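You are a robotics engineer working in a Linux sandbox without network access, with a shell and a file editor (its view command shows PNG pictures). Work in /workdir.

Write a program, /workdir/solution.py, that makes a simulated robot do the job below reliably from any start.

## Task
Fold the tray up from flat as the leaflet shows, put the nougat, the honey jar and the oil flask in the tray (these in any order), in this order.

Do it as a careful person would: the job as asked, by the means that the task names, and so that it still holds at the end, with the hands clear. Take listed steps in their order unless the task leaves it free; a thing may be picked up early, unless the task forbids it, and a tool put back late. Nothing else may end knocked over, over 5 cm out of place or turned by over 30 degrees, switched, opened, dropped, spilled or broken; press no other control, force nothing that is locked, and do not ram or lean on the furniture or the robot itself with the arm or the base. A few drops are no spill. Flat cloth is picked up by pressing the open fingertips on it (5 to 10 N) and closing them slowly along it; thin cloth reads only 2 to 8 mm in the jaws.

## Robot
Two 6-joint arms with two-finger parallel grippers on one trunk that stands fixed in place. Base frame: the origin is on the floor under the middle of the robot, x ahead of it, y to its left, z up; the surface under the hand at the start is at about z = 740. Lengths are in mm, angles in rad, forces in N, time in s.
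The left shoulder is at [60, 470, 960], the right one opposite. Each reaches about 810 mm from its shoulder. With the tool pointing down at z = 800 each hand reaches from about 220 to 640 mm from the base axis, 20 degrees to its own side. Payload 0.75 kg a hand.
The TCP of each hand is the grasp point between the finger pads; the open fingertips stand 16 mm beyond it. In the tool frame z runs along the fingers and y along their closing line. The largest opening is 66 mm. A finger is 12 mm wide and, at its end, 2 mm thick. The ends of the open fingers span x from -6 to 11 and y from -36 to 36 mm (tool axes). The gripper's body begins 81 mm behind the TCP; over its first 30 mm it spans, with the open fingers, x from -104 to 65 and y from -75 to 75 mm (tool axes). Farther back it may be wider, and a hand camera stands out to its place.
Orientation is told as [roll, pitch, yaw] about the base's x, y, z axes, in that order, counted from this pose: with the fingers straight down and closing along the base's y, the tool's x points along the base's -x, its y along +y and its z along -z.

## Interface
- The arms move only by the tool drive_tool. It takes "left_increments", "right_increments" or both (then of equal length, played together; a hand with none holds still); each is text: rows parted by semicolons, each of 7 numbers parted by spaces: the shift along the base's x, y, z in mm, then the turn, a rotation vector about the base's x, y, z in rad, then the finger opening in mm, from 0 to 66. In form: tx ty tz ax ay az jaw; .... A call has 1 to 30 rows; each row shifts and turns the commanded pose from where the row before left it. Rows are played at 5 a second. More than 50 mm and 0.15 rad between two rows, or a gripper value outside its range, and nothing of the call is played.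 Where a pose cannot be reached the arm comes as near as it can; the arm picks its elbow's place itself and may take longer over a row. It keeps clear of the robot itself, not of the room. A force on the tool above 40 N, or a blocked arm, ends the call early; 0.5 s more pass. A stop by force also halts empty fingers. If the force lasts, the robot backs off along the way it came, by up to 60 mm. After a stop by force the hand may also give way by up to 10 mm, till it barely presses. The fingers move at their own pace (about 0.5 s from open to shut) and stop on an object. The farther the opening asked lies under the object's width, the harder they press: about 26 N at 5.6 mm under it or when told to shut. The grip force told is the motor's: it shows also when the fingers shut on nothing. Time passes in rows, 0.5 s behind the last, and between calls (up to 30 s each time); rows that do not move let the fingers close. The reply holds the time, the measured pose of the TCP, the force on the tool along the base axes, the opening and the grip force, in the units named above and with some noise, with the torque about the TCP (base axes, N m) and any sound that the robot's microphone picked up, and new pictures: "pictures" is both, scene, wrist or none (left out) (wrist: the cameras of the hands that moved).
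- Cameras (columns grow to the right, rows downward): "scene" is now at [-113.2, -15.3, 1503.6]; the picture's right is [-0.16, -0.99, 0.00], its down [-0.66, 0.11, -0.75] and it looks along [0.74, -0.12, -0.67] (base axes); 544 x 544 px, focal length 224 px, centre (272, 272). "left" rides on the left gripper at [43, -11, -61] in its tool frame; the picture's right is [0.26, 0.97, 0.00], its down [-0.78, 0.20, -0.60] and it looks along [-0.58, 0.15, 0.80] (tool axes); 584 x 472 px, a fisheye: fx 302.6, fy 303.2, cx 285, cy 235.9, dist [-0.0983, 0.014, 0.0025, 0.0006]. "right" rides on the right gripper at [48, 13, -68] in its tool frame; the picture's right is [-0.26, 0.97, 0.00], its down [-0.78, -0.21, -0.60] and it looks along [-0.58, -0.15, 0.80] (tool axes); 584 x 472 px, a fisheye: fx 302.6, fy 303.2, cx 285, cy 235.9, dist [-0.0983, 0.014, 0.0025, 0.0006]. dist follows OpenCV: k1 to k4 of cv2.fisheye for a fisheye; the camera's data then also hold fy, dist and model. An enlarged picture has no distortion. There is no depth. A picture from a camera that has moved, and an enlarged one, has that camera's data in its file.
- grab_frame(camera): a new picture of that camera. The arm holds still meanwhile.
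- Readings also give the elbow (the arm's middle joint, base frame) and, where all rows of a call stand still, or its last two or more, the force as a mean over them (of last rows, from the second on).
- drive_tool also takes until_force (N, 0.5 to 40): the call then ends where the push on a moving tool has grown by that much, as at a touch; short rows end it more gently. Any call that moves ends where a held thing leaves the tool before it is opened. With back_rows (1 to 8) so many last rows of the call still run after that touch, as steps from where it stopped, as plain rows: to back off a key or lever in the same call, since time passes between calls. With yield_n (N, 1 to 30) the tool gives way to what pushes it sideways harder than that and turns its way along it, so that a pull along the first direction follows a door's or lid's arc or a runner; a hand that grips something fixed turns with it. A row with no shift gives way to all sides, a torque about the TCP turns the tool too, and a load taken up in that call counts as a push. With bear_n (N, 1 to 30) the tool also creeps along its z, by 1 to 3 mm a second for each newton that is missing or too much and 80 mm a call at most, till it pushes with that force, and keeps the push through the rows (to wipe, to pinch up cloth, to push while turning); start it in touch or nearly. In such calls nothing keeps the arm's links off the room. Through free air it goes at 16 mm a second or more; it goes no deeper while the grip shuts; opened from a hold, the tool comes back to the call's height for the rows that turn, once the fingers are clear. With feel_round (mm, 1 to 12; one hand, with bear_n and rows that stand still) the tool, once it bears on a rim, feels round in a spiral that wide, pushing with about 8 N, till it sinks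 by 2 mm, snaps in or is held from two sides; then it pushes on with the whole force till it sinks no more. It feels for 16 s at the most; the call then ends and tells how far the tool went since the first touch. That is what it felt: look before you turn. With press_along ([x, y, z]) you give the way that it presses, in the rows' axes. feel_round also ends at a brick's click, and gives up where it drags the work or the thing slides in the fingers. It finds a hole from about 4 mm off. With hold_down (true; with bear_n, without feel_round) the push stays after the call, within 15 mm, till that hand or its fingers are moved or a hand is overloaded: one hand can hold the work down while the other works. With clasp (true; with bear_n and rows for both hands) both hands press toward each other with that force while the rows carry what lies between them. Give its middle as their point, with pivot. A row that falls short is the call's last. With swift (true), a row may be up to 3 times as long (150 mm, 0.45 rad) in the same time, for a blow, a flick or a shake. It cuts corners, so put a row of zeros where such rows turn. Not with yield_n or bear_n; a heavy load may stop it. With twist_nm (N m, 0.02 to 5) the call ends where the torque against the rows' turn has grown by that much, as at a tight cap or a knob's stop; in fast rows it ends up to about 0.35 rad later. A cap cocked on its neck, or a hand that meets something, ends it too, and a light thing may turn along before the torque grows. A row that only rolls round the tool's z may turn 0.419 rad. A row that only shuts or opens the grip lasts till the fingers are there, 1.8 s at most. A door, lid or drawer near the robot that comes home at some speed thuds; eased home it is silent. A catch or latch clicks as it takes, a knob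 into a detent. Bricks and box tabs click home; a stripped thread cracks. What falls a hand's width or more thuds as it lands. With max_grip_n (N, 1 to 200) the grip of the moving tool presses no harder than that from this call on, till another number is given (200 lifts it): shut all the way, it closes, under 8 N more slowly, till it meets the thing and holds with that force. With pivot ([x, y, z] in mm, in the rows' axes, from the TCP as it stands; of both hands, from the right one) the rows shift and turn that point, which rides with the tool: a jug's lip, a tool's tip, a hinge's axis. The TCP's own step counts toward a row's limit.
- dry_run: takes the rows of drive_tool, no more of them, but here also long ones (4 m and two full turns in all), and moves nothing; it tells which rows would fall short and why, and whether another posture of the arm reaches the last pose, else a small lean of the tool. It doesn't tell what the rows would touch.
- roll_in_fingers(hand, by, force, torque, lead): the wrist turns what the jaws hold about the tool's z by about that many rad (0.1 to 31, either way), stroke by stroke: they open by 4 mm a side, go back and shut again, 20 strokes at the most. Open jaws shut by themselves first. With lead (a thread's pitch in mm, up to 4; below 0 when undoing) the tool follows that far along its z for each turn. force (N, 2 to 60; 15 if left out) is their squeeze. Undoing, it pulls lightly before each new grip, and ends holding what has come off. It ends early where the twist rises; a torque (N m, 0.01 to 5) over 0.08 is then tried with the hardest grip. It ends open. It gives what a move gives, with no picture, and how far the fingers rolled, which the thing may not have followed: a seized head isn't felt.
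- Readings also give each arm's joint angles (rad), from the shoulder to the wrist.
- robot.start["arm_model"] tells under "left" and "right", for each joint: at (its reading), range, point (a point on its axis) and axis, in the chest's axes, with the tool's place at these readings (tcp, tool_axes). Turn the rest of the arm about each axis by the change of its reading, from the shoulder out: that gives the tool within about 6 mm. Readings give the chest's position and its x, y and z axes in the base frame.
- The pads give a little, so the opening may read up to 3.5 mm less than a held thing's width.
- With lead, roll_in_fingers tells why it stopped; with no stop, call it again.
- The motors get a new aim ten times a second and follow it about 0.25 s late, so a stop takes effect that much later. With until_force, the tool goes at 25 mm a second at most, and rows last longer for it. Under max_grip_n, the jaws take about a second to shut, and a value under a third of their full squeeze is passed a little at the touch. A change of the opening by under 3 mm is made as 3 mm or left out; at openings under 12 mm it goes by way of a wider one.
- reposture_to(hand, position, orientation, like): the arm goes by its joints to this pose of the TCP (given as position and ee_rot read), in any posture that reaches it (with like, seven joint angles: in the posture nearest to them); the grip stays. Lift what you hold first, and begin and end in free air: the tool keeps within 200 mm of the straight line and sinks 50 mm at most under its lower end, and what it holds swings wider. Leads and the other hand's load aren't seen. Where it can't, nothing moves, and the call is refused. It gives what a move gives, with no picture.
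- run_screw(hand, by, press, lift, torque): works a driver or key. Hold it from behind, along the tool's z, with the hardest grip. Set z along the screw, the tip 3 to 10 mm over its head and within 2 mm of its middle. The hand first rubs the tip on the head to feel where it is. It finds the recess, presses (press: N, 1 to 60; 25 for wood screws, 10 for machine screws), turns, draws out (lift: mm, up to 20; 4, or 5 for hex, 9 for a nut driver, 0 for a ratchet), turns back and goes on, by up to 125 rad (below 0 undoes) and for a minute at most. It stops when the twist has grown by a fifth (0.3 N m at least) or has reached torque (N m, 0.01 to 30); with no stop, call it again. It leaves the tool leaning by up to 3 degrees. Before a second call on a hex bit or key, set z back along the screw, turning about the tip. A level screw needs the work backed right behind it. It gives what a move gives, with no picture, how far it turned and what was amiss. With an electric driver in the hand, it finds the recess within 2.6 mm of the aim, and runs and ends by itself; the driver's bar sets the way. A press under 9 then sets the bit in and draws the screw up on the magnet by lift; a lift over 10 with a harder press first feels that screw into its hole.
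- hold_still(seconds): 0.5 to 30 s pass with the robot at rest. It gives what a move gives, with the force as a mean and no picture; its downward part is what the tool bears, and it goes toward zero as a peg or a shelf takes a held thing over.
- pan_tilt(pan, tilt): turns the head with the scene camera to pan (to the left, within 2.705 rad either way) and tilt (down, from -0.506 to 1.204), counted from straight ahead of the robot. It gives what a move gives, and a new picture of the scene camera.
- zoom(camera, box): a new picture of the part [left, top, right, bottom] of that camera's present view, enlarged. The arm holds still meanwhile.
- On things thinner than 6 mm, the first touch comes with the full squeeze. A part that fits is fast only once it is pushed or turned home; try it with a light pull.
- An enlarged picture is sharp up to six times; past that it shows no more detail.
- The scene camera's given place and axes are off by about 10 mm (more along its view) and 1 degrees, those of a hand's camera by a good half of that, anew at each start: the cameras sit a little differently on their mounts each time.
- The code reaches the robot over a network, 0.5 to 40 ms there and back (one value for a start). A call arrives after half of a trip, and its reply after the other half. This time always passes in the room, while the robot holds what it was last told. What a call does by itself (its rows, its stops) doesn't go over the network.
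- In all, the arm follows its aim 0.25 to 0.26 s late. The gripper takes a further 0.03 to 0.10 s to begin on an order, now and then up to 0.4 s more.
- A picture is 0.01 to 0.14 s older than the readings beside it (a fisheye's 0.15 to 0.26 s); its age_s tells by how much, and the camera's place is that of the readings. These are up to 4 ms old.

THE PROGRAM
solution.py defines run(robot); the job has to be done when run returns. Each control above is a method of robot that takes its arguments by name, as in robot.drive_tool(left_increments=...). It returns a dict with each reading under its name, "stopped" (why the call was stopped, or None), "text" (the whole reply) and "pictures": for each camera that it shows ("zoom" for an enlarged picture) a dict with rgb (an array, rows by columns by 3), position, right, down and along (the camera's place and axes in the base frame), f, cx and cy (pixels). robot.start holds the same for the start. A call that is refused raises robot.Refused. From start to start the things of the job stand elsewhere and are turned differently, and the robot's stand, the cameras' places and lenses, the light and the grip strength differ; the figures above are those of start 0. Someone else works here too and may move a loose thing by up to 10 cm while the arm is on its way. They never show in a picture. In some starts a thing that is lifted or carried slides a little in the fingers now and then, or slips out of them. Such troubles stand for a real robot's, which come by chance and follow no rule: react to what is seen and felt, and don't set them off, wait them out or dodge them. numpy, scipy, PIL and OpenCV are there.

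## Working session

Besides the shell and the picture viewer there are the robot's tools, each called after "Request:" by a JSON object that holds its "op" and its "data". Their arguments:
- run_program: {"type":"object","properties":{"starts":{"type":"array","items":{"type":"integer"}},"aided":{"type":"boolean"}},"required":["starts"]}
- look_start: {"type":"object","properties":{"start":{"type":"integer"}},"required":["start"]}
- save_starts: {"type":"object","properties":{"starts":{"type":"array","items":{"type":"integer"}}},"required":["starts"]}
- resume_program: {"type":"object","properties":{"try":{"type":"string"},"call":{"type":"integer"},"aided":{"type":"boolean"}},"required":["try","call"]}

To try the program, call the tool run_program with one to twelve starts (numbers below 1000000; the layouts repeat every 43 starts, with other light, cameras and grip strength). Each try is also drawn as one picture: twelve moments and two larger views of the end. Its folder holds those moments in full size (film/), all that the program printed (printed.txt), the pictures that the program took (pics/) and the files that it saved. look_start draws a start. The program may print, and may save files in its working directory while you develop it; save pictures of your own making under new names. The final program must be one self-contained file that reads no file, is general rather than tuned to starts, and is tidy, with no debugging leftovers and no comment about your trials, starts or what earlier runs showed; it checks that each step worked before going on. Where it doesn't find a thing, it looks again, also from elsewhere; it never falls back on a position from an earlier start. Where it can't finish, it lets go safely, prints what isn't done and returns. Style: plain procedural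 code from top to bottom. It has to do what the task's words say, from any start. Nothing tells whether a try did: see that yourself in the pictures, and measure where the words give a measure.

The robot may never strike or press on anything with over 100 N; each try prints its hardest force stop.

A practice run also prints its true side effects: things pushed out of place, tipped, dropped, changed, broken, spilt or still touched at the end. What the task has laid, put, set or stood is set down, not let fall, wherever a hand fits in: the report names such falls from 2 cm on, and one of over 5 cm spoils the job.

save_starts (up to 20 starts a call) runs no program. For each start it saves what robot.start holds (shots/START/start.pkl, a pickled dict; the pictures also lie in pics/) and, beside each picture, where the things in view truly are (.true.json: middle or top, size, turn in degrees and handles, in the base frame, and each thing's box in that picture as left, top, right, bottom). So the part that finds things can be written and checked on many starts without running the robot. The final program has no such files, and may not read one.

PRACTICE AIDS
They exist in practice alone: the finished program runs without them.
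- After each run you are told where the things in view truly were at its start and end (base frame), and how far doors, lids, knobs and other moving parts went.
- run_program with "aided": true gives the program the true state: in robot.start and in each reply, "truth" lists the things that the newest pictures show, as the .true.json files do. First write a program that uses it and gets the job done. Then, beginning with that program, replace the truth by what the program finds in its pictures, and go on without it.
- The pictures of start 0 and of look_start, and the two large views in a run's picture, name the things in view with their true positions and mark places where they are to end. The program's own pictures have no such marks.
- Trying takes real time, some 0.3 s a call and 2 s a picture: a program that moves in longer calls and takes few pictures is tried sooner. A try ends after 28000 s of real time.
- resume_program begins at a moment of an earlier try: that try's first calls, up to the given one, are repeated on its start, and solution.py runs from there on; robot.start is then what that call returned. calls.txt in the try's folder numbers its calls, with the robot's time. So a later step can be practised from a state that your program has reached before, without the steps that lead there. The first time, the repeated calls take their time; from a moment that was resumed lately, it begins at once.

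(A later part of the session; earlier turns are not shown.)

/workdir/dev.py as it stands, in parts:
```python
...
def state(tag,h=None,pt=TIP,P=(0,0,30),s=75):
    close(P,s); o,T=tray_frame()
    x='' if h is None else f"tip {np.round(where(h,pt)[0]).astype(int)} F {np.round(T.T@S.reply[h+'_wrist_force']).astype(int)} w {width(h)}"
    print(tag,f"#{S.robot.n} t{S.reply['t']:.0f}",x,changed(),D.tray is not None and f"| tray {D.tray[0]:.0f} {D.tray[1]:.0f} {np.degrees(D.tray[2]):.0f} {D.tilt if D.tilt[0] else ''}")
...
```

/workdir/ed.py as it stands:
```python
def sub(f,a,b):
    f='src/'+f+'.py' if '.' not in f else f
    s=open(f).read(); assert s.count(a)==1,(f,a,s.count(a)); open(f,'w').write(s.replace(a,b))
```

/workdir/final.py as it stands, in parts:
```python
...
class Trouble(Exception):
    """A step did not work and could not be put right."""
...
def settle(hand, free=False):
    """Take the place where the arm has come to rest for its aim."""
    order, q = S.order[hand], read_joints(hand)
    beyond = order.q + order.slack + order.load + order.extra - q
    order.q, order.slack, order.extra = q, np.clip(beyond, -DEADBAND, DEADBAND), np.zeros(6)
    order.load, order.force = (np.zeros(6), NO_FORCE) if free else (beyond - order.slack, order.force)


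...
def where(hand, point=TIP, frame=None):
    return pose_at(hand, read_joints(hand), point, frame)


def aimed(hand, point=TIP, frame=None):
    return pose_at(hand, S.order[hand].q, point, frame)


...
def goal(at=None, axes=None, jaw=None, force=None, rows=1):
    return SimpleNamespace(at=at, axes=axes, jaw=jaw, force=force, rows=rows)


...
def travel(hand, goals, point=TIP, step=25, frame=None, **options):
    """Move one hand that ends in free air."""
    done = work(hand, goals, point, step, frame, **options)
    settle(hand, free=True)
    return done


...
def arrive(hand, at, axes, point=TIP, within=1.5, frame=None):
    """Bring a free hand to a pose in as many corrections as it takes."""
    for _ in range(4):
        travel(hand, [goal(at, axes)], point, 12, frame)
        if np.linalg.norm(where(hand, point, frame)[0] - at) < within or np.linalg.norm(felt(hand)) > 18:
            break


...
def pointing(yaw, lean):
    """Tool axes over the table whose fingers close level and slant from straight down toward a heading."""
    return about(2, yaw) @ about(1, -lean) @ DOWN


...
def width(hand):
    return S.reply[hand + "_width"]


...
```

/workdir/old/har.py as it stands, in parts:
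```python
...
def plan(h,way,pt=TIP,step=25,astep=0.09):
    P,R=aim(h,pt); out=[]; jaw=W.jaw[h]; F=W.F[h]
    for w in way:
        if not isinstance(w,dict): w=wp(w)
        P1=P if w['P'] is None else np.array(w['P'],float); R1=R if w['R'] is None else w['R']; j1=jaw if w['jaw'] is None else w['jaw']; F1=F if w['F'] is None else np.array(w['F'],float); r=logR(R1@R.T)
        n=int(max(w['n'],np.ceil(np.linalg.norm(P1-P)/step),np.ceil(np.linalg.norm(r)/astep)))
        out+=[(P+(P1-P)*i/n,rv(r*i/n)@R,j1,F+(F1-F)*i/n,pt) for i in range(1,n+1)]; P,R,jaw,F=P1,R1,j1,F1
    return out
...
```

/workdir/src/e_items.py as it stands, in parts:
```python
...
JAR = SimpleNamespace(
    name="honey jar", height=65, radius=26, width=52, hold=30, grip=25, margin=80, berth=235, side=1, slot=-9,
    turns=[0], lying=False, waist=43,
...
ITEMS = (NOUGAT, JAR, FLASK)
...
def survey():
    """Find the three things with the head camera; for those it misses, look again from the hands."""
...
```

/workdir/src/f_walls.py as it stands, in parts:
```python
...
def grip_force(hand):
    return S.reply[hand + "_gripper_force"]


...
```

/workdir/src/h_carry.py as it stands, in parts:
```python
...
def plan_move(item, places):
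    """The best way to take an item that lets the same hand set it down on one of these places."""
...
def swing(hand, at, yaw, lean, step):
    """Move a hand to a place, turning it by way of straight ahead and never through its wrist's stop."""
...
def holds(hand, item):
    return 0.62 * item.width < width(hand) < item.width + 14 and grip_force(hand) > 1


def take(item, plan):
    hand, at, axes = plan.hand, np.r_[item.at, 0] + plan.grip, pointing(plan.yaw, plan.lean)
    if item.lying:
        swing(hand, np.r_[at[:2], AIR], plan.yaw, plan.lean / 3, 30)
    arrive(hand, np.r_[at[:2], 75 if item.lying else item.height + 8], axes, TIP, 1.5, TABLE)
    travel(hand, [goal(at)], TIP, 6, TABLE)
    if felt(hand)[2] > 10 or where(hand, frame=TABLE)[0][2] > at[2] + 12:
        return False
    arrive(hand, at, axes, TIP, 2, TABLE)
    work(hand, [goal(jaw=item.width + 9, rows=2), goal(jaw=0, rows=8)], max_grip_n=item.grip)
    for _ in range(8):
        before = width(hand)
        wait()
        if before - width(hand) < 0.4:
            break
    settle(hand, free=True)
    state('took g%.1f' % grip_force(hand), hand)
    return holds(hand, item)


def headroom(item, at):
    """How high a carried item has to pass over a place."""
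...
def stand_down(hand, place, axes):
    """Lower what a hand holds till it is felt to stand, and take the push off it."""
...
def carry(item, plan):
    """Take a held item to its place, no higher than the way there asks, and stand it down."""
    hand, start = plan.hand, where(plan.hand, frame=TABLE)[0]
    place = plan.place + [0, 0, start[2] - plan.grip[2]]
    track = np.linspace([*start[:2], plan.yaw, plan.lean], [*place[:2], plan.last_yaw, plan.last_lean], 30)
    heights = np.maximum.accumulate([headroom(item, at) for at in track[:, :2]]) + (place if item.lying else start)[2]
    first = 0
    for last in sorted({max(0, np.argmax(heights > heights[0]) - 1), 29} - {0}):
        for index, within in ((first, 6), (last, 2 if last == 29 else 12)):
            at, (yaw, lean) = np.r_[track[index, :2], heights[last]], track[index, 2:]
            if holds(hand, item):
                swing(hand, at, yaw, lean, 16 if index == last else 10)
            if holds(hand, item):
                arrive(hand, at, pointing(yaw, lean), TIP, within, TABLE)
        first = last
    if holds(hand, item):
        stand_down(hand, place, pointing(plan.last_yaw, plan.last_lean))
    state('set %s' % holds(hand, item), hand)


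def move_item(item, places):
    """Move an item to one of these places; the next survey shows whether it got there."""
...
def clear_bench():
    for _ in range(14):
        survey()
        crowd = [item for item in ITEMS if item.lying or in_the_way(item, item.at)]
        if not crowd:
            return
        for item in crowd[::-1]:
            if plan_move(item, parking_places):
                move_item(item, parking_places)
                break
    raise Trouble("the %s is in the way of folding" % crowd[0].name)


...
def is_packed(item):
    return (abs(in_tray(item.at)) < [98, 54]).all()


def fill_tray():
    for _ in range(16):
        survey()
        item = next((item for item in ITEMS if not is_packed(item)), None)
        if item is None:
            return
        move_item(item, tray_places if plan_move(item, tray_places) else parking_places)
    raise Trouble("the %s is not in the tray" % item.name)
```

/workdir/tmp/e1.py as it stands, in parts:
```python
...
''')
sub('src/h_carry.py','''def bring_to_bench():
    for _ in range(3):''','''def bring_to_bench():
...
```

```bash
cd /workdir; cat src/c_arms.py; cat src/f_walls.py
```

```text
# ---------------------------------------------------------------- moving the arms

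DEADBAND = np.array([2.2, 11.0, 6.8, 2.7, 3.2, 2.5]) / 1000
STIFFNESS = np.array([78, 275, 255, 65, 160, 40.0]) * 1000
NO_FORCE = np.zeros(3)
TIPS = {LEFT: TIP, RIGHT: TIP}


def start_arms():
    """An arm's order is the joint angles it is to reach, plus what it takes to beat friction and to press."""
    S.carrying, S.clicks = None, 0
    S.arm = {hand: arm_model(hand) for hand in HANDS}
    S.order = {hand: SimpleNamespace(q=read_joints(hand), slack=np.zeros(6), load=np.zeros(6), extra=np.zeros(6),
                                     force=NO_FORCE, trim=NO_FORCE, jaw=OPEN) for hand in HANDS}


def settle(hand, free=False):
    """Take the place where the arm has come to rest for its aim."""
    order, q = S.order[hand], read_joints(hand)
    beyond = order.q + order.slack + order.load + order.extra - q
    order.q, order.slack, order.extra = q, np.clip(beyond, -DEADBAND, DEADBAND), np.zeros(6)
    order.load, order.force = (np.zeros(6), NO_FORCE) if free else (beyond - order.slack, order.force)


def insist(hand):
    """Keep up the push with which the arm has come to rest, so that its next move makes good what it fell short."""
    order, q = S.order[hand], read_joints(hand)
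    order.q, order.extra = q, order.extra + order.q - q


def pose_at(hand, q, point=TIP, frame=None):
    origin, turn = frame or tray_frame()
    place, axes, _ = forward(hand, q + S.x[OFFSETS[hand]])
    return turn.T @ (place + axes @ point - origin), turn.T @ axes


def where(hand, point=TIP, frame=None):
    return pose_at(hand, read_joints(hand), point, frame)


def aimed(hand, point=TIP, frame=None):
    return pose_at(hand, S.order[hand].q, point, frame)


def reaches(hand, at, axes, point=TIP, frame=None, bend=-2):
    """Whether the arm takes this pose with room to spare in all its joints, and its wrist bent by so much at least."""
    (origin, turn), arm = frame or tray_frame(), S.arm[hand]
    place = origin + turn @ (at - axes @ point)
    q = inverse(hand, place, turn @ axes, arm.at)
    margins = np.minimum(q - arm.limits[:, 0], arm.limits[:, 1] - q) - [0.3, 0.1, 0.1, 0.5, 0.2, 0.3]
    return np.linalg.norm(forward(hand, q)[0] - place) < 1 and margins.min() > 0 and q[2] > 0.6 and q[4] > bend


def within_reach(hand, at, axes):
    """A goal in the air over the tray, drawn toward the hand's shoulder as far as need be."""
    (origin, turn), at = tray_frame(), np.array(at, float)
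    shoulder = turn.T @ (S.arm[hand].points[1] - origin)
    for _ in range(20):
        if reaches(hand, at, axes) and (origin + turn @ at)[0] < 520:
            break
        at += 15 * unit((shoulder - at) * [1, 1, 0])
    return goal(at, axes, OPEN)


def goal(at=None, axes=None, jaw=None, force=None, rows=1):
    return SimpleNamespace(at=at, axes=axes, jaw=jaw, force=force, rows=rows)


def joint_path(hand, goals, point, step, frame):
    """For each row on the way through these goals: the joint angles, the opening and the force to press with."""
    origin, turn = frame or tray_frame()
    order, offsets, path = S.order[hand], S.x[OFFSETS[hand]], []
    (at, axes), jaw, force, q = aimed(hand, point, frame), order.jaw, turn.T @ order.force, order.q
    for target in goals:
        shift = np.zeros(3) if target.at is None else target.at - at
        twist = np.zeros(3) if target.axes is None else spin_of(target.axes @ axes.T)
        gain = np.zeros(3) if target.force is None else target.force - force
        jaw = jaw if target.jaw is None else float(np.clip(target.jaw, 0, OPEN))
        count = int(max(target.rows, np.ceil(np.linalg.norm(shift) / step), np.ceil(np.linalg.norm(twist) / 0.09)))
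        for _ in range(count):
            at, axes, force = at + shift / count, spin(twist / count) @ axes, force + gain / count
            q = inverse(hand, origin + turn @ (at - axes @ point), turn @ axes, q + offsets) - offsets
            path.append((q, jaw, turn @ force))
    return path


def increments(hand, path, point):
    order, rows = S.order[hand], []
    place, axes, _ = forward(hand, order.q + order.slack + order.load + order.extra)
    for q, jaw, force in path:
        _, tool, jacobian = forward(hand, q)
        order.slack = np.clip(order.slack + 12 * (q - order.q), -DEADBAND, DEADBAND)
        order.trim = order.trim * min(1, np.linalg.norm(force) / (np.linalg.norm(order.force) + 1e-6))
        push = force + order.trim
        order.load = jacobian.T @ np.r_[push, np.cross(tool @ point, push)] / STIFFNESS
        order.q, order.jaw, order.force = q, jaw, force
        order.extra = order.extra * (1 if np.linalg.norm(force) > 0.01 else 0.5)
        p, r, _ = forward(hand, q + order.slack + order.load + order.extra)
        rows.append(np.r_[p - place, spin_of(r @ axes.T), jaw])
        place, axes = p, r
    return np.array(rows)


def as_text(rows):
    return "; ".join(" ".join("%.5f" % value for value in row) for row in rows)


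def play(paths, points, options):
    """Send the hands along their paths; tells how many steps were played before a stop, which slackens both hands."""
    rows = {hand: increments(hand, path, points[hand]) for hand, path in paths.items()}
    parts = np.max([np.linalg.norm(r[:, :6].reshape(-1, 2, 3), axis=2) / [45, 0.14] for r in rows.values()], (0, 2))
    parts = parts.astype(int) + 1
    rows = {hand: np.repeat(np.c_[r[:, :6] / parts[:, None], r[:, 6]], parts, 0) for hand, r in rows.items()}
    for first in range(0, parts.sum(), 30):
        texts = {hand + "_increments": as_text(r[first:first + 30]) for hand, r in rows.items()}
        listen(S.robot.drive_tool(**texts, **options))
        if S.reply["stopped"]:
            for hand, order in S.order.items():
                order.q, order.slack, order.load, order.extra = read_joints(hand), *np.zeros((3, 6))
                order.force = NO_FORCE if hand in paths else order.force
            row = re.search(r"row (\d+)", S.reply["stopped"])
            return np.searchsorted(np.cumsum(parts), first + (int(row[1]) if row else 1))
    return len(parts)


def drive(ways, points, step, frame=None, **options):
    """Play the hands' goals together, past a stop for card that leaves the jaws; tells if nothing else stopped them."""
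    paths = {hand: joint_path(hand, goals, points[hand], step, frame) for hand, goals in ways.items()}
    count, done = max(len(path) for path in paths.values()), 0
    for _ in range(4):
        done += play({hand: (path + path[-1:] * count)[done:count] for hand, path in paths.items()}, points, options)
        S.stopped = S.reply["stopped"] or ""
        for hand in set(HANDS) - set(ways):
            if S.stopped and S.order[hand].force.any():
                play({hand: joint_path(hand, [goal(rows=2)], TIP, step, frame)}, TIPS, {})
        if S.carrying or "left the tool" not in S.stopped:
            break
    return not S.stopped


def listen(reply):
    S.reply = reply
    S.clicks += reply["text"].lower().count("click")


def wait(seconds=0.5):
    listen(S.robot.hold_still(seconds=seconds))


def work(hand, goals, point=TIP, step=6, frame=None, **options):
    """Move one hand that may be touching something."""
    return drive({hand: goals}, {hand: point}, step, frame, **options)


def travel(hand, goals, point=TIP, step=25, frame=None, **options):
    """Move one hand that ends in free air."""
    done = work(hand, goals, point, step, frame, **options)
    settle(hand, free=True)
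    return done


def travel_both(ways, points, step=25, frame=None):
    done = drive(ways, points, step, frame)
    for hand in ways:
        settle(hand, free=True)
    return done


def arrive(hand, at, axes, point=TIP, within=1.5, frame=None):
    """Bring a free hand to a pose in as many corrections as it takes."""
    for _ in range(4):
        travel(hand, [goal(at, axes)], point, 12, frame)
        if np.linalg.norm(where(hand, point, frame)[0] - at) < within or np.linalg.norm(felt(hand)) > 18:
            break


def feel(hand):
    """Trim the push of a hand that bears on the table by what it reads; tells whether it was about right."""
    order = S.order[hand]
    excess = felt(hand) + order.force
    sideways = excess[:2] * max(0, 1 - 6 / (np.linalg.norm(excess[:2]) + 1e-9))
    order.trim = np.clip(order.trim + np.clip(np.r_[0.5 * sideways, 0.8 * excess[2]], -7, 7), -25, 25)
    return abs(excess[2]) < 2.5 and np.linalg.norm(sideways) < 4


def bear(points, floor=-20):
    for _ in range(5):
        if all([feel(hand) for hand in points]) or any(where(hand)[0][2] < floor for hand in points):
            break
        drive({hand: [goal()] for hand in points}, points, 4)


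def press(points, newtons, height=CARD):
    """Set the fingertips, which hover just above the card, down on it and bear on it."""
    drive({hand: [goal(np.r_[aimed(hand, point)[0][:2], height - 1], rows=2), goal(force=[0, 0, -0.3 * newtons])]
           for hand, point in points.items()}, points, 4)
    for hand in points:
        settle(hand)
        S.order[hand].force, S.order[hand].trim = np.array([0, 0, -newtons]), np.array([0, 0, 0.7 * newtons])
    bear(points, height - 8 if height > CARD else -20)


def rise(hand, height, jaw=None, frame=None):
    settle(hand)
    at = aimed(hand, frame=frame)[0]
    travel(hand, [goal(force=NO_FORCE), goal(at + [0, 0, 6], rows=2),
                  goal(np.r_[at[:2], max(height, at[2] + 6)], jaw=jaw)], frame=frame)


def leaning(toward, degrees, yaw=0):
    """Tool axes in the tray's frame: closing along u, turned by yaw, its top leaning toward a direction."""
    return spin(np.cross([0, 0, 1], unit([*toward, 0])) * np.radians(degrees)) @ about(2, yaw - 90) @ DOWN


def pointing(yaw, lean):
    """Tool axes over the table whose fingers close level and slant from straight down toward a heading."""
    return about(2, yaw) @ about(1, -lean) @ DOWN


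def fingertip(axes, toward, gap=OPEN):
    """The low corner of that fingertip which lies farther along a direction."""
    return CORNER + [0, np.sign(axes[:, 1] @ toward) * (gap / 2 + 0.5), 0]


def felt(hand):
    return np.array(S.reply[hand + "_wrist_force"])


def width(hand):
    return S.reply[hand + "_width"]


def photograph(camera):
    wait()
    reply = S.robot.grab_frame(camera=camera)
    S.clicks += reply["text"].lower().count("click")
    picture = balanced(reply["pictures"][camera], camera)
    if camera in HANDS:
        picture["joints"] = read_joints(camera)
    return picture


def look(camera):
    return learn_from(photograph(camera))


# ---------------------------------------------------------------- the blank and its long walls

CORNERS = {LEFT: CORNER, RIGHT: CORNER}
ACROSS = np.array([0.0, 1.0, 0.0])
FIRM = 25
TILT_NUDGES = (0, -0.6, 0.6, -1.2, 1.2, 0)


def stand_back(*hands):
    travel_both({hand: [goal([200 * SIDE[hand], 0, 200], leaning([SIDE[hand], 0], 15, -40 * SIDE[hand]))]
                 for hand in hands}, TIPS)


def slide_blank():
    """Draw the blank by its flat ends, under two fingertips, to where both arms reach all its sides."""
    beyond = S.x[TRAY][0] - BENCH[0]
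    across = 93 * np.sign(beyond) if abs(beyond) > 65 and S.x[crease(WALL[1])] < 5 else 0
    square = spin([0, 0, BENCH[2] - S.x[TRAY][2]])
    for height in (70, 12):
        travel_both({hand: [goal([145 * side, across, height], square @ leaning([side, 0], 15, -50 * side), 0)]
                     for hand, side in SIDE.items()}, CORNERS)
    press(CORNERS, 14)
    for _ in range(4):
        start = S.x[TRAY].copy()
        shift, turn = np.r_[(BENCH - start)[:2], 0], BENCH[2] - start[2]
        if np.linalg.norm(shift) < 8 and abs(turn) < 0.035:
            break
        shares, ways = np.linspace(0, 1, int(max(np.linalg.norm(shift), abs(turn) * 170) / 8) + 3), {}
        for hand in HANDS:
            settle(hand)
            arm = aimed(hand, CORNER, TABLE)[0] - [*start[:2], 0]
            track = [[*start[:2], 0] + shift * share + spin([0, 0, turn * share]) @ arm for share in shares]
            ways[hand] = [goal(b, force=4.5 * unit(b - a) + [0, 0, -9]) for a, b in zip(track, track[1:])]
            ways[hand].append(goal(force=[0, 0, -9]))
        before = [where(hand, CORNER, TABLE)[0][:2] for hand in HANDS]
        slid = drive(ways, CORNERS, 20, TABLE)
        after = [where(hand, CORNER, TABLE)[0][:2] for hand in HANDS]
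        turn = np.arctan2(*(after[0] - after[1])[::-1]) - np.arctan2(*(before[0] - before[1])[::-1])
        middle = np.mean(after, 0) + spin([0, 0, turn])[:2, :2] @ (start[:2] - np.mean(before, 0))
        assume(TRAY, [*middle, start[2] + turn], [6, 6, 0.04])
        for hand in HANDS:
            look(hand)
        if not slid or max(abs(where(hand, CORNER)[0][1]) for hand in HANDS) > 102:
            break
    for hand in HANDS:
        rise(hand, 70)
    tray_may_have_moved()


def astride(hand, out, tilt=0, lean=22):
    """Tool axes that close along an outward direction of the tray, with their top tilted that way."""
    square = leaning([SIDE[hand], 0], lean, -90 * SIDE[hand]) if out[1] else leaning([1, 0], 0)
    return spin(np.cross([0, 0, 1], out) * np.radians(tilt)) @ square


def hold_down(hand, u, v, axes, newtons=FIRM):
    travel(hand, [goal([u, v, max(75, aimed(hand)[0][2])], axes, 0), goal([u, v, 14])], CORNER)
    press({hand: CORNER}, newtons)


def grip_force(hand):
    return S.reply[hand + "_gripper_force"]


def inner_tip(hand, out):
    return fingertip(astride(hand, out), -out, width(hand))


def nip(hand, out, edge, tilt):
    """Bear on the card with the inner fingertip and, with that one at rest, close the outer one on the card's edge."""
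    inner = inner_tip(hand, out)
    press({hand: inner}, FIRM)
    settle(hand)
    at = aimed(hand, inner)[0]
    gap = edge - out @ at - 1
    work(hand, [goal(at - out * (width(hand) - gap) / 2, jaw=gap - 1, rows=3), goal()], inner, max_grip_n=13)
    bear({hand: inner})
    work(hand, [goal(axes=astride(hand, out, 1), jaw=gap - 4.5, rows=3)], inner_tip(hand, out))
    bear({hand: inner_tip(hand, out)})
    work(hand, [goal(jaw=gap - 8, rows=3), goal(axes=astride(hand, out, tilt), rows=3)], inner_tip(hand, out))
    bear({hand: inner_tip(hand, out)})
    return grip_force(hand) > 3


def rock(tilts, out, by):
    """Tilt the nipping hands inward about their inner fingertips to bend the card up; tells if it stayed nipped."""
    for tilt in range(4, by + 1, 4):
        for hand in tilts:
            settle(hand)
            feel(hand)
        drive({hand: [goal(axes=astride(hand, out, first - tilt), jaw=46, force=[0, 0, -FIRM] - 2 * out, rows=2)]
               for hand, first in tilts.items()}, {hand: inner_tip(hand, out) for hand in tilts}, 6)
    wait(4)
    return min(grip_force(hand) for hand in tilts) > 3


def ease_off(hand):
    """Stop pressing before the jaws open, or they would drag the card along."""
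    settle(hand)
    work(hand, [goal(force=[0, 0, -2], rows=2)])
    if felt(hand)[2] > 12:
        travel(hand, [goal(aimed(hand)[0] + [0, 0, (felt(hand)[2] - 5) / 3], rows=2)])
    work(hand, [goal(jaw=width(hand) + 4, force=NO_FORCE, rows=2)])


def let_go(hand, aside=0):
    """Open the jaws and rise; a fingertip that is wedged in a crease comes out by first sliding aside along it."""
    ease_off(hand)
    at = aimed(hand)[0] + [0, 0, 3]
    travel(hand, [goal(at, jaw=width(hand) + 25, rows=3)])
    if aside:
        travel(hand, [goal(at + [aside * SIDE[hand], 0, aside / 2])], step=4)
    rise(hand, 100)
    tray_may_have_moved(4)


def lean_on(hand, newtons):
    """Bear down on what the jaws hold."""
    settle(hand)
    S.order[hand].force, S.order[hand].trim = np.array([0.0, 0, -newtons]), np.array([0.0, 0, newtons])
    bear({hand: TIP})


def loosen_wall(side, nudge):
    """Bend a long wall up from flat, far enough for it to stay clear of the table.

    Each hand stands astride the wall, nips it between its edge and the base, and rocks it up. A nip on the flat edge
    lasts for a few degrees only, so the hands take turns until both have a finger well below the edge.
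    """
    out, edge = np.array([0.0, side, 0]), HALF_WIDTH + WALL_HEIGHT
    axes = {LEFT: astride(LEFT, out, 3 + nudge), RIGHT: astride(RIGHT, out, 2 + nudge)}
    inner = {hand: fingertip(axes[hand], -out) for hand in HANDS}
    at = {hand: np.array([75 * SIDE[hand], 57 * side, 0]) for hand in HANDS}
    travel_both({hand: [goal(at[hand] + [0, 0, 90], axes[hand], OPEN), goal(at[hand] + [0, 0, 35])]
                 for hand in HANDS}, inner)
    for hand in HANDS:
        look(hand)
    for hand in HANDS:
        arrive(hand, at[hand] + [0, 0, 9], axes[hand], inner[hand], 2)
    if nip(LEFT, out, edge, -4) and nip(RIGHT, out, edge, 1):
        ease_off(LEFT)
        work(RIGHT, [goal(axes=astride(RIGHT, out, -3), rows=2)], inner_tip(RIGHT, out))
        travel(LEFT, [goal(at[LEFT] + [0, 0, 8], jaw=OPEN, rows=2), goal(axes=astride(LEFT, out, 1.5 + nudge))],
               inner[LEFT])
        if nip(LEFT, out, edge, 1):
            rock({LEFT: 1, RIGHT: -3}, out, 24)
    settle(RIGHT)
    work(RIGHT, [goal(force=[0, 0, -10], rows=2)], inner_tip(RIGHT, out))
    let_go(LEFT, 22)
    state('left off')
    hold_down(LEFT, 20, -20 * side, astride(LEFT, out, lean=30), 20)
    let_go(RIGHT, 22)
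    rise(LEFT, 90)
    state('loose')


def behind_edge(angle, radius, depth=10):
    """Where a fingertip holds a flap at this angle, with depth of it below the edge: outward and up from the crease."""
    turn, slope = np.radians(angle), np.radians(max(angle, 85))
    edge = radius * np.array([np.cos(turn), np.sin(turn)]) + 1.5 * np.array([np.sin(turn), 1 - np.cos(turn)])
    return edge - depth * np.array([np.cos(slope), np.sin(slope)])


def raise_wall(side, top):
    """Hook a loosened long wall with the right hand's outer finger and bend it far past upright, so that it stays."""
    out = np.array([0.0, side, 0])
    axes = astride(RIGHT, out, lean=28)
    outer = fingertip(axes, out, 52)

    def on_arc(angle, newtons, clear=0):
        reach, up = behind_edge(angle, WALL_HEIGHT, 10 if clear == 0 else 13)
        slope = np.radians(max(angle, 70))
        return goal(np.array([-30, side * (HALF_WIDTH + reach + clear), max(up, 5)]),
                    force=newtons * np.array([0, -side * np.sin(slope), np.cos(slope)]))

    travel(RIGHT, [goal([-75, 126 * side, 75], axes, 52)], outer)
    look(RIGHT)
    hold_down(LEFT, 20, -20 * side, astride(LEFT, out, lean=30))
    look(RIGHT)
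    first = S.x[crease(WALL[side])]
    start = on_arc(first, 0, 8).at
    travel(RIGHT, [goal([*start[:2], 75]), goal(start + [0, 0, 8])], outer)
    arrive(RIGHT, start, axes, outer, 2)
    work(RIGHT, [on_arc(first, 3), on_arc(first + 3, 5)], outer)
    stages = (35, 50, 70, 90, 110, 122, 128, 134, 138, *range(140, 156, 2))
    for angle in [stage for stage in stages if first + 8 < stage <= top] + [top]:
        drive({RIGHT: [on_arc(angle, 6)], LEFT: [goal(force=[0, 4 * side, -FIRM])]}, {RIGHT: outer, LEFT: CORNER}, 6)
        if np.linalg.norm(felt(RIGHT)) > 30 or S.stopped:
            break
        insist(RIGHT)
        feel(LEFT)
    wait(6)
    state('top',RIGHT,outer)
    drive({RIGHT: [on_arc(back, 0) for back in np.linspace(angle, 65, 9)], LEFT: [goal(force=[0, 0, -FIRM])]},
          {RIGHT: outer, LEFT: CORNER}, 12)
    rise(RIGHT, 90)
    rise(LEFT, 90)
    state('back',RIGHT,outer)


def view_end(hand):
    travel(hand, [goal([205 * SIDE[hand], 0, 125], astride(hand, ACROSS, lean=15), OPEN)])
    tray_may_have_moved()
    for index in WALL.values():
        S.cov[crease(index), crease(index)] += 4 ** 2
    return photograph(hand)


def wall_angle(side):
    """The angle at which a long wall is seen to stand; a tray that has been pushed away is found and slid back."""
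    picture, fits = view_end(RIGHT), []
    for angle in (12, 45, 80):
        assume([crease(WALL[side])], angle, 8)
        fits.append((*search_tray(picture, S.x[TRAY][:2], 110, S.x[TRAY][2] + np.arange(-7, 8) * 0.05), angle))
    fit, place, angle = max(fits, key=lambda fit: fit[0])
    if fit < 0.35:
        raise Trouble("the tray is not to be seen")
    if (abs(place - S.x[TRAY]) > [8, 8, 0.07]).any():
        assume([crease(WALL[side])], angle, 8)
        assume(TRAY, place, [8, 8, 0.04])
        learn_from(picture)
    angle = recognise(picture, WALL[side], [80, 0, 14, 28, 42, 56], 6)[0]
    if (abs(S.x[TRAY] - BENCH) > [28, 35, 0.13]).any():
        slide_blank()
    state('wall %d' % angle)
    return angle


def fold_wall(side, top):
    angle = 0
    for nudge in TILT_NUDGES:
        if angle < 9:
            loosen_wall(side, nudge)
            angle = wall_angle(side)
        if angle >= 9:
            raise_wall(side, top)
            angle = wall_angle(side)
        if angle > 66:
            return
    raise Trouble("a long wall does not stand up")
```

```bash
cd /workdir; cat src/g_ends.py; cat exp_stages.py; cat mk.sh fin.sh lg.sh; cat dev.py
```

```text
# ---------------------------------------------------------------- the ears and the ends

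LEAD = np.array([-2.65, 0.0, 16.0])


def hold_base(hand, u, lean):
    """Hold the tray by its base, from above its walls."""
    axes = leaning([SIDE[hand], 0], lean)
    travel(hand, [goal([u, 0, 100], axes, 0)], CORNER)
    hold_down(hand, u, 0, axes)


def hold_wall(hand, side, angle):
    """Hold the tray down by a long wall, pinched at this angle."""
    other, axes = OTHER[hand], astride(hand, side * ACROSS, 90 - angle, 25)
    at = np.array([40 * SIDE[hand], side * (HALF_WIDTH + 26 / np.tan(np.radians(angle))), 28])
    travel(hand, [goal(at + [25 * SIDE[hand], 0, 70], axes, OPEN)])
    hold_base(other, 45 * SIDE[other], 20)
    look(hand)
    arrive(hand, at, axes, TIP, 2)
    work(hand, [goal(jaw=30, rows=3), goal(jaw=0, rows=3), goal(rows=4)], max_grip_n=25)
    assume([crease(WALL[side])], angle - 1, 2)
    lean_on(hand, 22)
    rise(other, 100)
    state('held',hand)


def crack_ear(hand, side):
    """Draw an ear in with the outer fingertip, low down, where the pull tips the wall least; tells if it gave way."""
    end, axes = SIDE[hand], astride(hand, side * ACROSS, 12, 25)
    outside = 92 - 0.65 * np.clip(S.x[crease(EAR[end, side])], 0, 25)

    def stop(u, outer, gap, height=22):
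        return goal(np.array([u * end, side * (outer - gap / 2), height + (gap - 40) / 10]), axes, gap - 1)

    travel(hand, [stop(160, outside + 20, 60, 90), stop(155, outside + 10, 60, 45)], LEAD)
    arrive(hand, stop(152, outside, 60).at, axes, LEAD, 3)
    work(hand, [stop(152, 62, 52), stop(149, 44, 44), stop(138, 29, 36), stop(122, 25, 30), stop(112, 25, 30)], LEAD)
    wait(2)
    state(f'cracked',hand,LEAD)
    jammed = where(hand, LEAD)[0][0] * end > 121 and np.linalg.norm(felt(hand)) > 14
    travel(hand, [stop(140, 25, 30), stop(180, 25, 30, 30)], LEAD, 10)
    return not jammed


def iron_ear(hand, side):
    """Sweep an ear round with the inner finger, far enough for it to spring back to square; tells if it got there.

    The outer finger passes wide of the wall's corner and then closes in to back the wall.
    """
    end, axes = SIDE[hand], astride(hand, side * ACROSS, lean=25)

    def stop(u, inner, gap, newtons=0):
        return goal(np.array([u * end, side * (inner + gap / 2), 32]), axes, gap - 1, np.array([-newtons * end, 0, 0]))

    travel(hand, [stop(180, 44, 60)], LEAD, 12)
    work(hand, [stop(150, 40, 60), stop(135, 35, 60, 2)], LEAD, max_grip_n=20)
    for u, inner, gap in ((122, 34, 60), (110, 34, 60), (98, 36, 54), (91, 37, 44), (85, 38, 36), (79, 41, 27),
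                          (79, 41, 27)):
        if work(hand, [stop(u, inner, gap, 2)], LEAD):
            insist(hand)
        if where(hand, LEAD)[0][0] * end > u + 14:
            break
    wait(5)
    ironed = where(hand, LEAD)[0][0] * end < 85
    state(f'ironed g{grip_force(hand)}',hand,LEAD)
    travel(hand, [stop(87, 39, 29), stop(98, 38, 31), stop(125, 38, 34)] if ironed else [stop(150, 38, 56)], LEAD, 8)
    rise(hand, 100)
    return ironed


def fold_ear(hand, side):
    """Fold an ear in; tells whether the tray is then seen where it was, with that ear square."""
    index = EAR[SIDE[hand], side]
    learn_from(view_end(hand))
    if not (crack_ear(hand, side) and iron_ear(hand, side)):
        return False
    assume([crease(index)], 86, 5)
    picture = view_end(hand)
    return len(learn_from(picture)) >= 35 and recognise(picture, index, [86, 0, 15, 30], 5)[0] > 70


def refold_ear(hand, side):
    """Fold an ear that has jammed on the flap under it, while the other hand keeps its wall from tipping inward.

    Such an ear pushes the tray along, so this is first found again and drawn back to the bench by that wall.
    """
    other = OTHER[hand]
    assume([crease(EAR[SIDE[hand], side])], 25, 10)
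    stand_by(*HANDS)
    follow_tray()
    stand_back(hand)
    hold_wall(other, side, 82)
    stand_back(hand)
    settle(other)
    work(other, [goal(force=[0, 0, -6], rows=2), goal(*aimed(other))], frame=tray_frame(BENCH))
    assume(TRAY, BENCH, [10, 10, 0.05])
    lean_on(other, 22)
    state('drawn back')
    square = fold_ear(hand, side)
    let_go(other)
    state(f'ear again {square}')
    return square


def fold_ears(hand):
    """Fold both ears at this hand's end of the tray, while the other hand holds the base."""
    for side in (-1, 1):
        stand_back(hand)
        hold_base(OTHER[hand], -10 * SIDE[hand], 25)
        square = fold_ear(hand, side)
        rise(OTHER[hand], 100)
        state(f'ear {square}')
        if not square and not any(refold_ear(hand, side) for _ in range(3)):
            raise Trouble("an ear does not fold in")


def on_flap(end, outer, top, inner, radius):
    """A point behind an end's inner wall, this far from its crease, with the end's three creases at these angles."""
    angles = np.zeros(12)
    angles[END[end]:END[end] + 3] = outer, top, inner
    return folded(panel_frames(angles), [END[end] + 2], np.array([[(178.1 + radius) * end, 0, 0]]))[0]


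def loosen_flap(hand, tilt):
    """Nip an end's flat flap by its edge and bend the inner wall up a little, so that a fingertip gets under it."""
    end = SIDE[hand]
    out = np.array([end, 0.0, 0])
    axes = astride(hand, out, tilt)
    inner = fingertip(axes, -out)
    travel(hand, [goal([166.5 * end, 5, 100], axes, OPEN), goal([166.5 * end, 5, 40])], inner)
    look(hand)
    arrive(hand, [166.5 * end, 5, 9], axes, inner, 2)
    held = nip(hand, out, 229, -4) and rock({hand: -4}, out, 20)
    let_go(hand)
    assume(crease(END[end]) + np.arange(3), [0.5, 1, 6], [1, 2, 3])
    state('loose')
    return held


def lift_flap(hand):
    """Work a slanting fingertip under an end's loosened flap and curl it up, so that it stays standing."""
    end, axes = SIDE[hand], leaning([SIDE[hand], 0], 45)
    tip = TIP + [0, np.sign(axes[0, 1]) * end * 18, 0]
    travel(hand, [goal([240 * end, 0, 110], axes, 35), goal([240 * end, 0, 35])], tip)
    look(hand)
    arrive(hand, [237 * end, 0, 6], axes, tip, 2)
    work(hand, [goal([232 * end, 0, 2.5], rows=2), goal([216 * end, 0, 2.5], force=[-2 * end, 0, 0], rows=4)], tip)
    work(hand, [goal([213 * end, 0, 12], force=[-3 * end, 0, 1], rows=3), goal([209 * end, 0, 25], rows=3)], tip)
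    work(hand, [goal(on_flap(end, outer, 11, 11, 36), force=NO_FORCE) for outer in np.linspace(13, 88, 16)], tip)
    wait(4)
    shares = np.linspace(1, 0.35, 8)
    travel(hand, [goal(on_flap(end, 88 * s, 11 * s, 11 * s, 36 + 30 * (1 - s))) for s in shares], tip, 12)
    travel(hand, [goal([240 * end, 0, 130])], tip)


def backing(hand, gap, tilt, height, u=120.5, force=NO_FORCE):
    """The goal that puts the outer fingertip behind an end's outer wall, with the jaws this far apart."""
    out = np.array([SIDE[hand], 0.0, 0])
    axes = astride(hand, out, tilt)
    at = u * out + [0, 0, height] - np.sign(axes[:, 1] @ out) * axes[:, 1] * gap / 2
    return goal(at, axes, gap - 1, np.array(force, float), 3)


def curl_flap(hand):
    """Push the standing flap over with the inner finger, close to the wall top, so that this takes a full set."""
    end = SIDE[hand]
    out = np.array([end, 0.0, 0])
    axes = astride(hand, out, 20)
    inner = TIP - np.sign(axes[:, 1] @ out) * np.array([0, 28.5, 0])
    travel(hand, [goal([225 * end, 0, 130], axes, 54), goal([205 * end, 0, 75])], inner)
    for pose in ((70, 7, 8, 18), (90, 12, 10, 15), (91, 38, 12, 13), (91, 62, 15, 11), (91, 80, 15, 10)):
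        arrive(hand, on_flap(end, *pose), axes, inner, 2.5)
    travel(hand, [goal(on_flap(end, 91, 102, 15, 10), force=[0, 0, -4], rows=4), goal(rows=2)], inner)
    state(f'iron',hand,inner,(110*end,0,50),40)


def raise_curl(hand):
    """Raise an end that has sprung open again with the outer finger, and lay the inner one on its inner wall."""
    travel(hand, [backing(hand, 55, 35, 110, 170), backing(hand, 55, 35, 42, 170)])
    for step in (backing(hand, 55, 35, 42), backing(hand, 36, 25, 44)):
        travel(hand, [step], step=8)
        arrive(hand, step.at, step.axes, TIP, 2)
    state(f'raised',hand,TIP,(110*SIDE[hand],0,50),40)


def roll_end(hand):
    """Stroke the inner wall down with the inner finger, while the outer one backs the outer wall."""
    for gap, tilt, height, u in ((30, 16, 38, 123), (30, 10, 33, 120.5), (29, 4, 27, 120.5), (27, -3, 22, 120.5)):
        travel(hand, [backing(hand, gap, tilt, height, u), goal()], step=6, max_grip_n=200)
    state(f'rolled',hand,TIP,(110*SIDE[hand],0,50),40)


def catch_tabs(hand):
    """Pinch the two walls together and rock the pinch, which draws the tabs over the base and into their slots.

    The grip is let off by degrees, so that the tabs have time to drop. Gives the pinch's joint angles.
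    """
    end, clicks = SIDE[hand], S.clicks
    out = np.array([end, 0.0, 0])
    work(hand, [goal(jaw=0, rows=6)])
    for back in (6, 9, 12, 14):
        for tilt in (back, -8):
            step = backing(hand, width(hand) + 1, tilt, 19)
            work(hand, [goal(step.at, step.axes, rows=4), goal(rows=2)])
        state(f'tilt {back} g{grip_force(hand):.0f}',hand,TIP,(110*end,0,50),40)
        if S.clicks > clicks:
            break
    settle(hand)
    work(hand, [goal(axes=astride(hand, out, -3), force=NO_FORCE, rows=3)])
    pinch = read_joints(hand)
    for newtons in (8, 4, 2):
        work(hand, [goal(aimed(hand)[0] - [0, 0, 0.5], rows=8)], max_grip_n=newtons)
    state(f'eased g{grip_force(hand):.0f}',hand,TIP,(110*end,0,50),40)
    work(hand, [goal(jaw=14, rows=4)], max_grip_n=200)
    let_go(hand)
    return pinch


def seat_tabs(hand, pinch):
    """Press the wall top down, above where it was pinched, which drives the tabs into their slots."""
    at, axes = np.r_[pose_at(hand, pinch)[0][:2] - [SIDE[hand], 0], 65], astride(hand, ACROSS, lean=5)
    travel(hand, [goal(at + [0, 0, 35], axes, 60)])
    arrive(hand, at, axes, TIP, 1.2)
    press({hand: TIP}, 28, 57)
    wait(1)
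    state('seated',hand,TIP,(110*SIDE[hand],0,50),40)
    rise(hand, 100)


FLAT, STANDING, CURLED, CLOSED = (0.5, 1, 6), (48, 2, 9), (52, 43, 62), (89.5, 83, 96)


def end_shape(hand, *shapes):
    """Which of these shapes an end is seen to have; the first is the likely one."""
    travel(hand, [goal([175 * SIDE[hand], 60, 150], leaning([SIDE[hand], 0], 8), OPEN)])
    known = S.x.copy(), S.cov.copy()
    seen = recognise(photograph(hand), END[SIDE[hand]], shapes, 5)
    shape = min(shapes, key=lambda shape: np.linalg.norm(seen - shape))
    if shape == CLOSED:
        S.x, S.cov = known
        assume(crease(END[SIDE[hand]]) + np.arange(3), CLOSED, 0.5)
    state(f'shape {seen.round()} :')
    return shape


def stand_flap(hand):
    for tries, nudge in enumerate(TILT_NUDGES * 2, 1):
        if loosen_flap(hand, 2.7 + nudge) or tries % 3 == 0:
            lift_flap(hand)
            if end_shape(hand, STANDING, FLAT) == STANDING:
                return True
    return False


def lock_flap(hand):
    for curl in [curl_flap] + [raise_curl] * 3:
        clicks = S.clicks
        curl(hand)
        roll_end(hand)
        pinch = catch_tabs(hand)
        for presses in range(4):
            if end_shape(hand, CLOSED, STANDING, CURLED) != CLOSED:
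                break
            if presses == 3 or presses and S.clicks >= clicks + 2:
                return True
            seat_tabs(hand, pinch)
    return False


def close_end(hand):
    """Raise an end wall, roll it over the ears and lock its tabs.

    The other hand holds the far wall just short of upright, so that the end rolls in past it.
    """
    stand_back(hand)
    hold_wall(OTHER[hand], -1, 88.8)
    closed = stand_flap(hand) and lock_flap(hand)
    let_go(OTHER[hand])
    if not closed:
        raise Trouble("an end wall does not close")
    assume([crease(EAR[SIDE[hand], side]) for side in WALL], 89.5, 0.5)
    assume([crease(index) for index in WALL.values()], 89, 1)
def items():
    print('ITEMS',*[(n[:3],D.things[n]['centre'],D.things[n].get('tilt')) for n in('nougat','honey jar','oil flask') if n in D.things])
STAGES=[('cal',lambda:(stand_by(*HANDS),find_blank(),learn_mounts(),calibrate(HIGH_LOOKS))),
 ('parked',lambda:(clear_bench(),items())),
 ('slid',lambda:(bring_to_bench(),state('slid'),calibrate(LOW_LOOKS[1:]))),
 ('near',lambda:fold_wall(1,156)),('walls',lambda:fold_wall(-1,130)),
 ('lears',lambda:fold_ears(LEFT)),('ears',lambda:fold_ears(RIGHT)),
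 ('left',lambda:(clear_bench(),close_end(LEFT))),('folded',lambda:close_end(RIGHT)),
 ('filled',lambda:(fill_tray(),items()))]
def run(robot):
    begin(robot); names=[n for n,_ in STAGES]; done=[]
    try:
        for name,f in STAGES[names.index(S.stage)+1 if hasattr(S,'stage') else 0:]:
            f(); S.stage=name; save(name); done.append(f'{name} {S.robot.n}')
            if name==LAST: break
    except Trouble as t: print('TROUBLE',t); _print('TROUBLE',t)
    _print(', '.join(done),'| clicks',S.clicks,'|',angles(D.ang))
LAST='filled'
cat src/[a-y]_*.py dev.py exp.py > solution.py
if [ -n "$1" ]; then echo "SAVED='$(base64 -w0 $(find runs/$1* -name $2.pkl | head -1))'" >> solution.py; fi
python3 -m py_compile solution.py
cat src/[a-y]_*.py | grep -vE "^ +(state\(|DEBUG\(|print\('wall')" > solution.py
python3 -m py_compile solution.py && cp solution.py final.py
f=$(find runs/$1* -name log.txt|head -1); awk -v a=$2 -v b=$3 '$1>=a && $1<=b' $f


import pickle,base64,inspect
np.set_printoptions(precision=1,suppress=True,linewidth=200)
AN=['N','F','LN','LF','RN','RF','Lo','Lt','Li','Ro','Rt','Ri']
L,R=LEFT,RIGHT
def DEBUG(*a): open('log.txt','a').write(str(S.robot.n)+' '+' '.join(map(str,a))+'\n')
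_print=print
def print(*a): DEBUG('>',*a); open('states.txt','a').write(' '.join(map(str,a))+'\n')
class Counter:
    def __init__(s,r): s._r=r; s.n=0; s.start=r.start; s.Refused=r.Refused
    def __getattr__(s,k):
        f=getattr(s._r,k)
        def g(**a):
            out=f(**a); s.n+=1
            pickle.dump((s.n,k,a,{x:y for x,y in out.items() if x not in('pictures','truth')}),open('calls.pkl','ab'))
            if out.get('truth'): note(out['truth'])
            for line in out['text'].split('\n'):
                if any(w in line.lower() for w in('click','sound','thud','crack','short','heard')): print('  #',s.n,line[:150])
            if out.get('stopped'): print('  #',s.n,out['stopped'][11:85])
            return out
        return g
D=SimpleNamespace(ang=np.zeros(12),tray=None,things={})
def note(truth):
    T={t['name']:t for t in truth}; D.things.update(T)
    if 'tray' in T:
        t=T['tray']; yaw=np.radians(t['yaw']); yaw+=np.pi*(np.sin(yaw)<0); D.tray=np.array([*t['centre'][:2],yaw]); D.tilt=(t['tilt'],t['centre'][2])
    if D.tray is None: return
    for n,t in T.items():
        if 'now' not in t or not n.startswith('tray'): continue
        p=spin([0,0,D.tray[2]]).T@(np.array(t['pivot'])-[*D.tray[:2],740]); e=1 if p[0]>0 else -1; s=1 if p[1]>0 else -1
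        D.ang[EAR[e,s] if 'ear' in n else END[e] if 'outer' in n else END[e]+1 if 'top' in n else END[e]+2 if 'inner' in n else WALL[s]]=t['now']
def begin(robot):
    S.robot=Counter(robot); S.reply=robot.start
    if 'SAVED' in globals():
        d=pickle.loads(base64.b64decode(SAVED)); S.robot.n=d.pop('n'); vars(D).update(d.pop('D')); S.carrying=False; [vars(i).update(at=a[0],turn=a[1]) for i,a in zip(ITEMS,d.pop('items',[]))]; vars(S).update(d); [vars(o).setdefault('trim',np.zeros(3)) for o in S.order.values()]; return
    S.clicks=0; S.head=robot.start['pictures']['scene']; start_arms(); start_estimate(); D.scene={k:v for k,v in robot.start['pictures']['scene'].items() if k!='rgb'}
    if robot.start.get('truth'): note(robot.start['truth'])
def save(name):
    ZOOM and wait(); d={k:v for k,v in vars(S).items() if k not in('robot','reply')}; d['n']=S.robot.n; d['D']=vars(D); d['items']=[(getattr(i,'at',None),getattr(i,'turn',0)) for i in ITEMS]
    pickle.dump(d,open(name+'.pkl','wb')); print('CHECKPOINT',name,S.robot.n)
ZOOM=False
def close(P=(0,0,30),s=75):
    if not ZOOM: return
    o,T=tray_frame(); u,v=project(D.scene,o+T@np.array(P,float),*stated_camera(D.scene)); S.robot.zoom(camera='scene',box=[int(u-s),int(v-s),int(u+s),int(v+s)])
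def angles(a): return ' '.join(f"{n}={x:.0f}" for n,x in zip(AN,a) if abs(x)>1.5)
def changed():
    old=getattr(D,'shown',np.zeros(12)); k=abs(D.ang-old)>.8; D.shown=np.where(k,D.ang,old)
    return ' '.join(f"{n}={x:.0f}" for n,x,c in zip(AN,D.ang,k) if c)
def state(tag,h=None,pt=TIP,P=(0,0,30),s=75):
    close(P,s); o,T=tray_frame()
    x='' if h is None else f"tip {np.round(where(h,pt)[0]).astype(int)} F {np.round(T.T@S.reply[h+'_wrist_force']).astype(int)} w {width(h)}"
    print(tag,f"#{S.robot.n} t{S.reply['t']:.0f}",x,changed(),D.tray is not None and f"| tray {D.tray[0]:.0f} {D.tray[1]:.0f} {np.degrees(D.tray[2]):.0f} {D.tilt if D.tilt[0] else ''}")
def true_angles(doubt=1): assume(ANGLES,D.ang,doubt)
_drive=drive
def drive(ways,points,step,frame=None,**options):
    want={h:joint_path(h,g,points[h],step,frame) for h,g in ways.items()}
    ok=_drive(ways,points,step,frame,**options); f=lambda a,d=1:' '.join(f'{x:.{d}f}' for x in a); T=(frame or tray_frame())[1]
    fr=[x for x in inspect.stack() if x.function not in('drive','work','travel','travel_both','arrive','press','bear')][0]
    for h,path in want.items():
        q,jaw,F=path[-1]; P,A=pose_at(h,q,points[h],frame); p,a=where(h,points[h],frame); lim=S.arm[h].limits
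        bad=[k for k in range(6) if any(x[0][k]<lim[k,0] or x[0][k]>lim[k,1] for x in path)]
        if bad: print('  LIMIT',S.robot.n,fr.function,h,bad)
        open('log.txt','a').write(f"{S.robot.n} {fr.function} {h[0]} n{len(path)} aim {f(P,0)} err {f(p-P)} rot {f(np.degrees(spin_of(a@A.T)))} F {f(T.T@F,0)} {f(T.T@S.order[h].trim,0) if F.any() else ''}| {f(T.T@S.reply[h+'_wrist_force'],0)} jaw {jaw:.0f} {width(h)} {S.reply[h+'_gripper_force']:.0f} {'' if ok else 'STOP'}\n")
    return ok
def handzoom(h,pt,s=50):
    m=S.mount[h]; c=dict(f=302.6,fy=303.2,cx=285,cy=235.9,model='fisheye',dist=[-0.0983,0.014,0.0025,0.0006])
    u,v=project(c,pt,m[0]+S.x[MOUNT[h]][:3],m[1]); S.robot.zoom(camera=h,box=[int(u-s),int(v-s),int(u+s),int(v+s)])
def items():
    print('ITEMS',*[(n[:3],D.things[n]['centre'],D.things[n].get('tilt')) for n in('nougat','honey jar','oil flask') if n in D.things])
```

```bash
cd /workdir; cat ed.py; python3 - <<'E'
from ed import sub
sub('src/e_items.py','width=52, hold=30,','width=52, hold=14,')
sub('src/h_carry.py','''def take(item, plan):
    hand, at, axes''','''def has_slid(hand, item):
    """Whether an item has slid so far down that the jaws hold it by its narrower top."""
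    return holds(hand, item) and grip_force(hand) < item.grip / 3


def goes_on(hand, item):
    """Whether to carry an item farther; one that has slid is rather stood down, if there is room, and taken anew."""
    room = headroom(item, where(hand, frame=TABLE)[0][:2]) < 30
    return holds(hand, item) and not (has_slid(hand, item) and room)


def take(item, plan):
    """Grip an item low down, with no more travel left to the jaws than the grip takes, lest they squeeze it out."""
    hand, at, axes''')
sub('src/h_carry.py','''    settle(hand, free=True)
    state('took g%.1f' % grip_force(hand), hand)
''','''    settle(hand, free=True)
    travel(hand, [goal(jaw=width(hand) - 5, rows=2)])
    state('took g%.1f' % grip_force(hand), hand)
''')
sub('src/h_carry.py','''            if holds(hand, item):
                swing(hand, at, yaw, lean, 16 if index == last else 10)
            if holds(hand, item):
                arrive(hand, at, pointing(yaw, lean), TIP, within, TABLE)
        first = last
    if holds(hand, item):
        stand_down(hand, place, pointing(plan.last_yaw, plan.last_lean))
    state('set %s' % holds(hand, item), hand)
''','''            if goes_on(hand, item):
                swing(hand, at, yaw, lean, 16 if index == last else 10)
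            if goes_on(hand, item):
                arrive(hand, at, pointing(yaw, lean), TIP, within, TABLE)
        first = last
    if has_slid(hand, item):
        at, axes = aimed(hand, frame=TABLE)
        stand_down(hand, np.r_[at[:2], min(at[2] - 14, place[2] + 36)], axes)
    elif holds(hand, item):
        stand_down(hand, place, pointing(plan.last_yaw, plan.last_lean))
    state('set %s g%.1f' % (holds(hand, item), grip_force(hand)), hand)
''')
sub('src/h_carry.py','''    for _ in range(16):
        survey()
        item = next((item for item in ITEMS if not is_packed(item)), None)
        if item is None:
            return
        move_item(item, tray_places if plan_move(item, tray_places) else parking_places)
    raise Trouble("the %s is not in the tray" % item.name)''','''    survey()
    for item in ITEMS * 2:
        for _ in range(4):
            if not is_packed(item):
                move_item(item, tray_places if plan_move(item, tray_places) else parking_places)
                survey()
    left_out = [item.name for item in ITEMS if not is_packed(item)]
    if left_out:
        raise Trouble("left out: the %s" % " and the ".join(left_out))''')
E
cp exp_stages.py exp.py; sh mk.sh; tail -2 exp.py
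```

```text
def sub(f,a,b):
    f='src/'+f+'.py' if '.' not in f else f
    s=open(f).read(); assert s.count(a)==1,(f,a,s.count(a)); open(f,'w').write(s.replace(a,b))
    _print(', '.join(done),'| clicks',S.clicks,'|',angles(D.ang))
LAST='filled'
```

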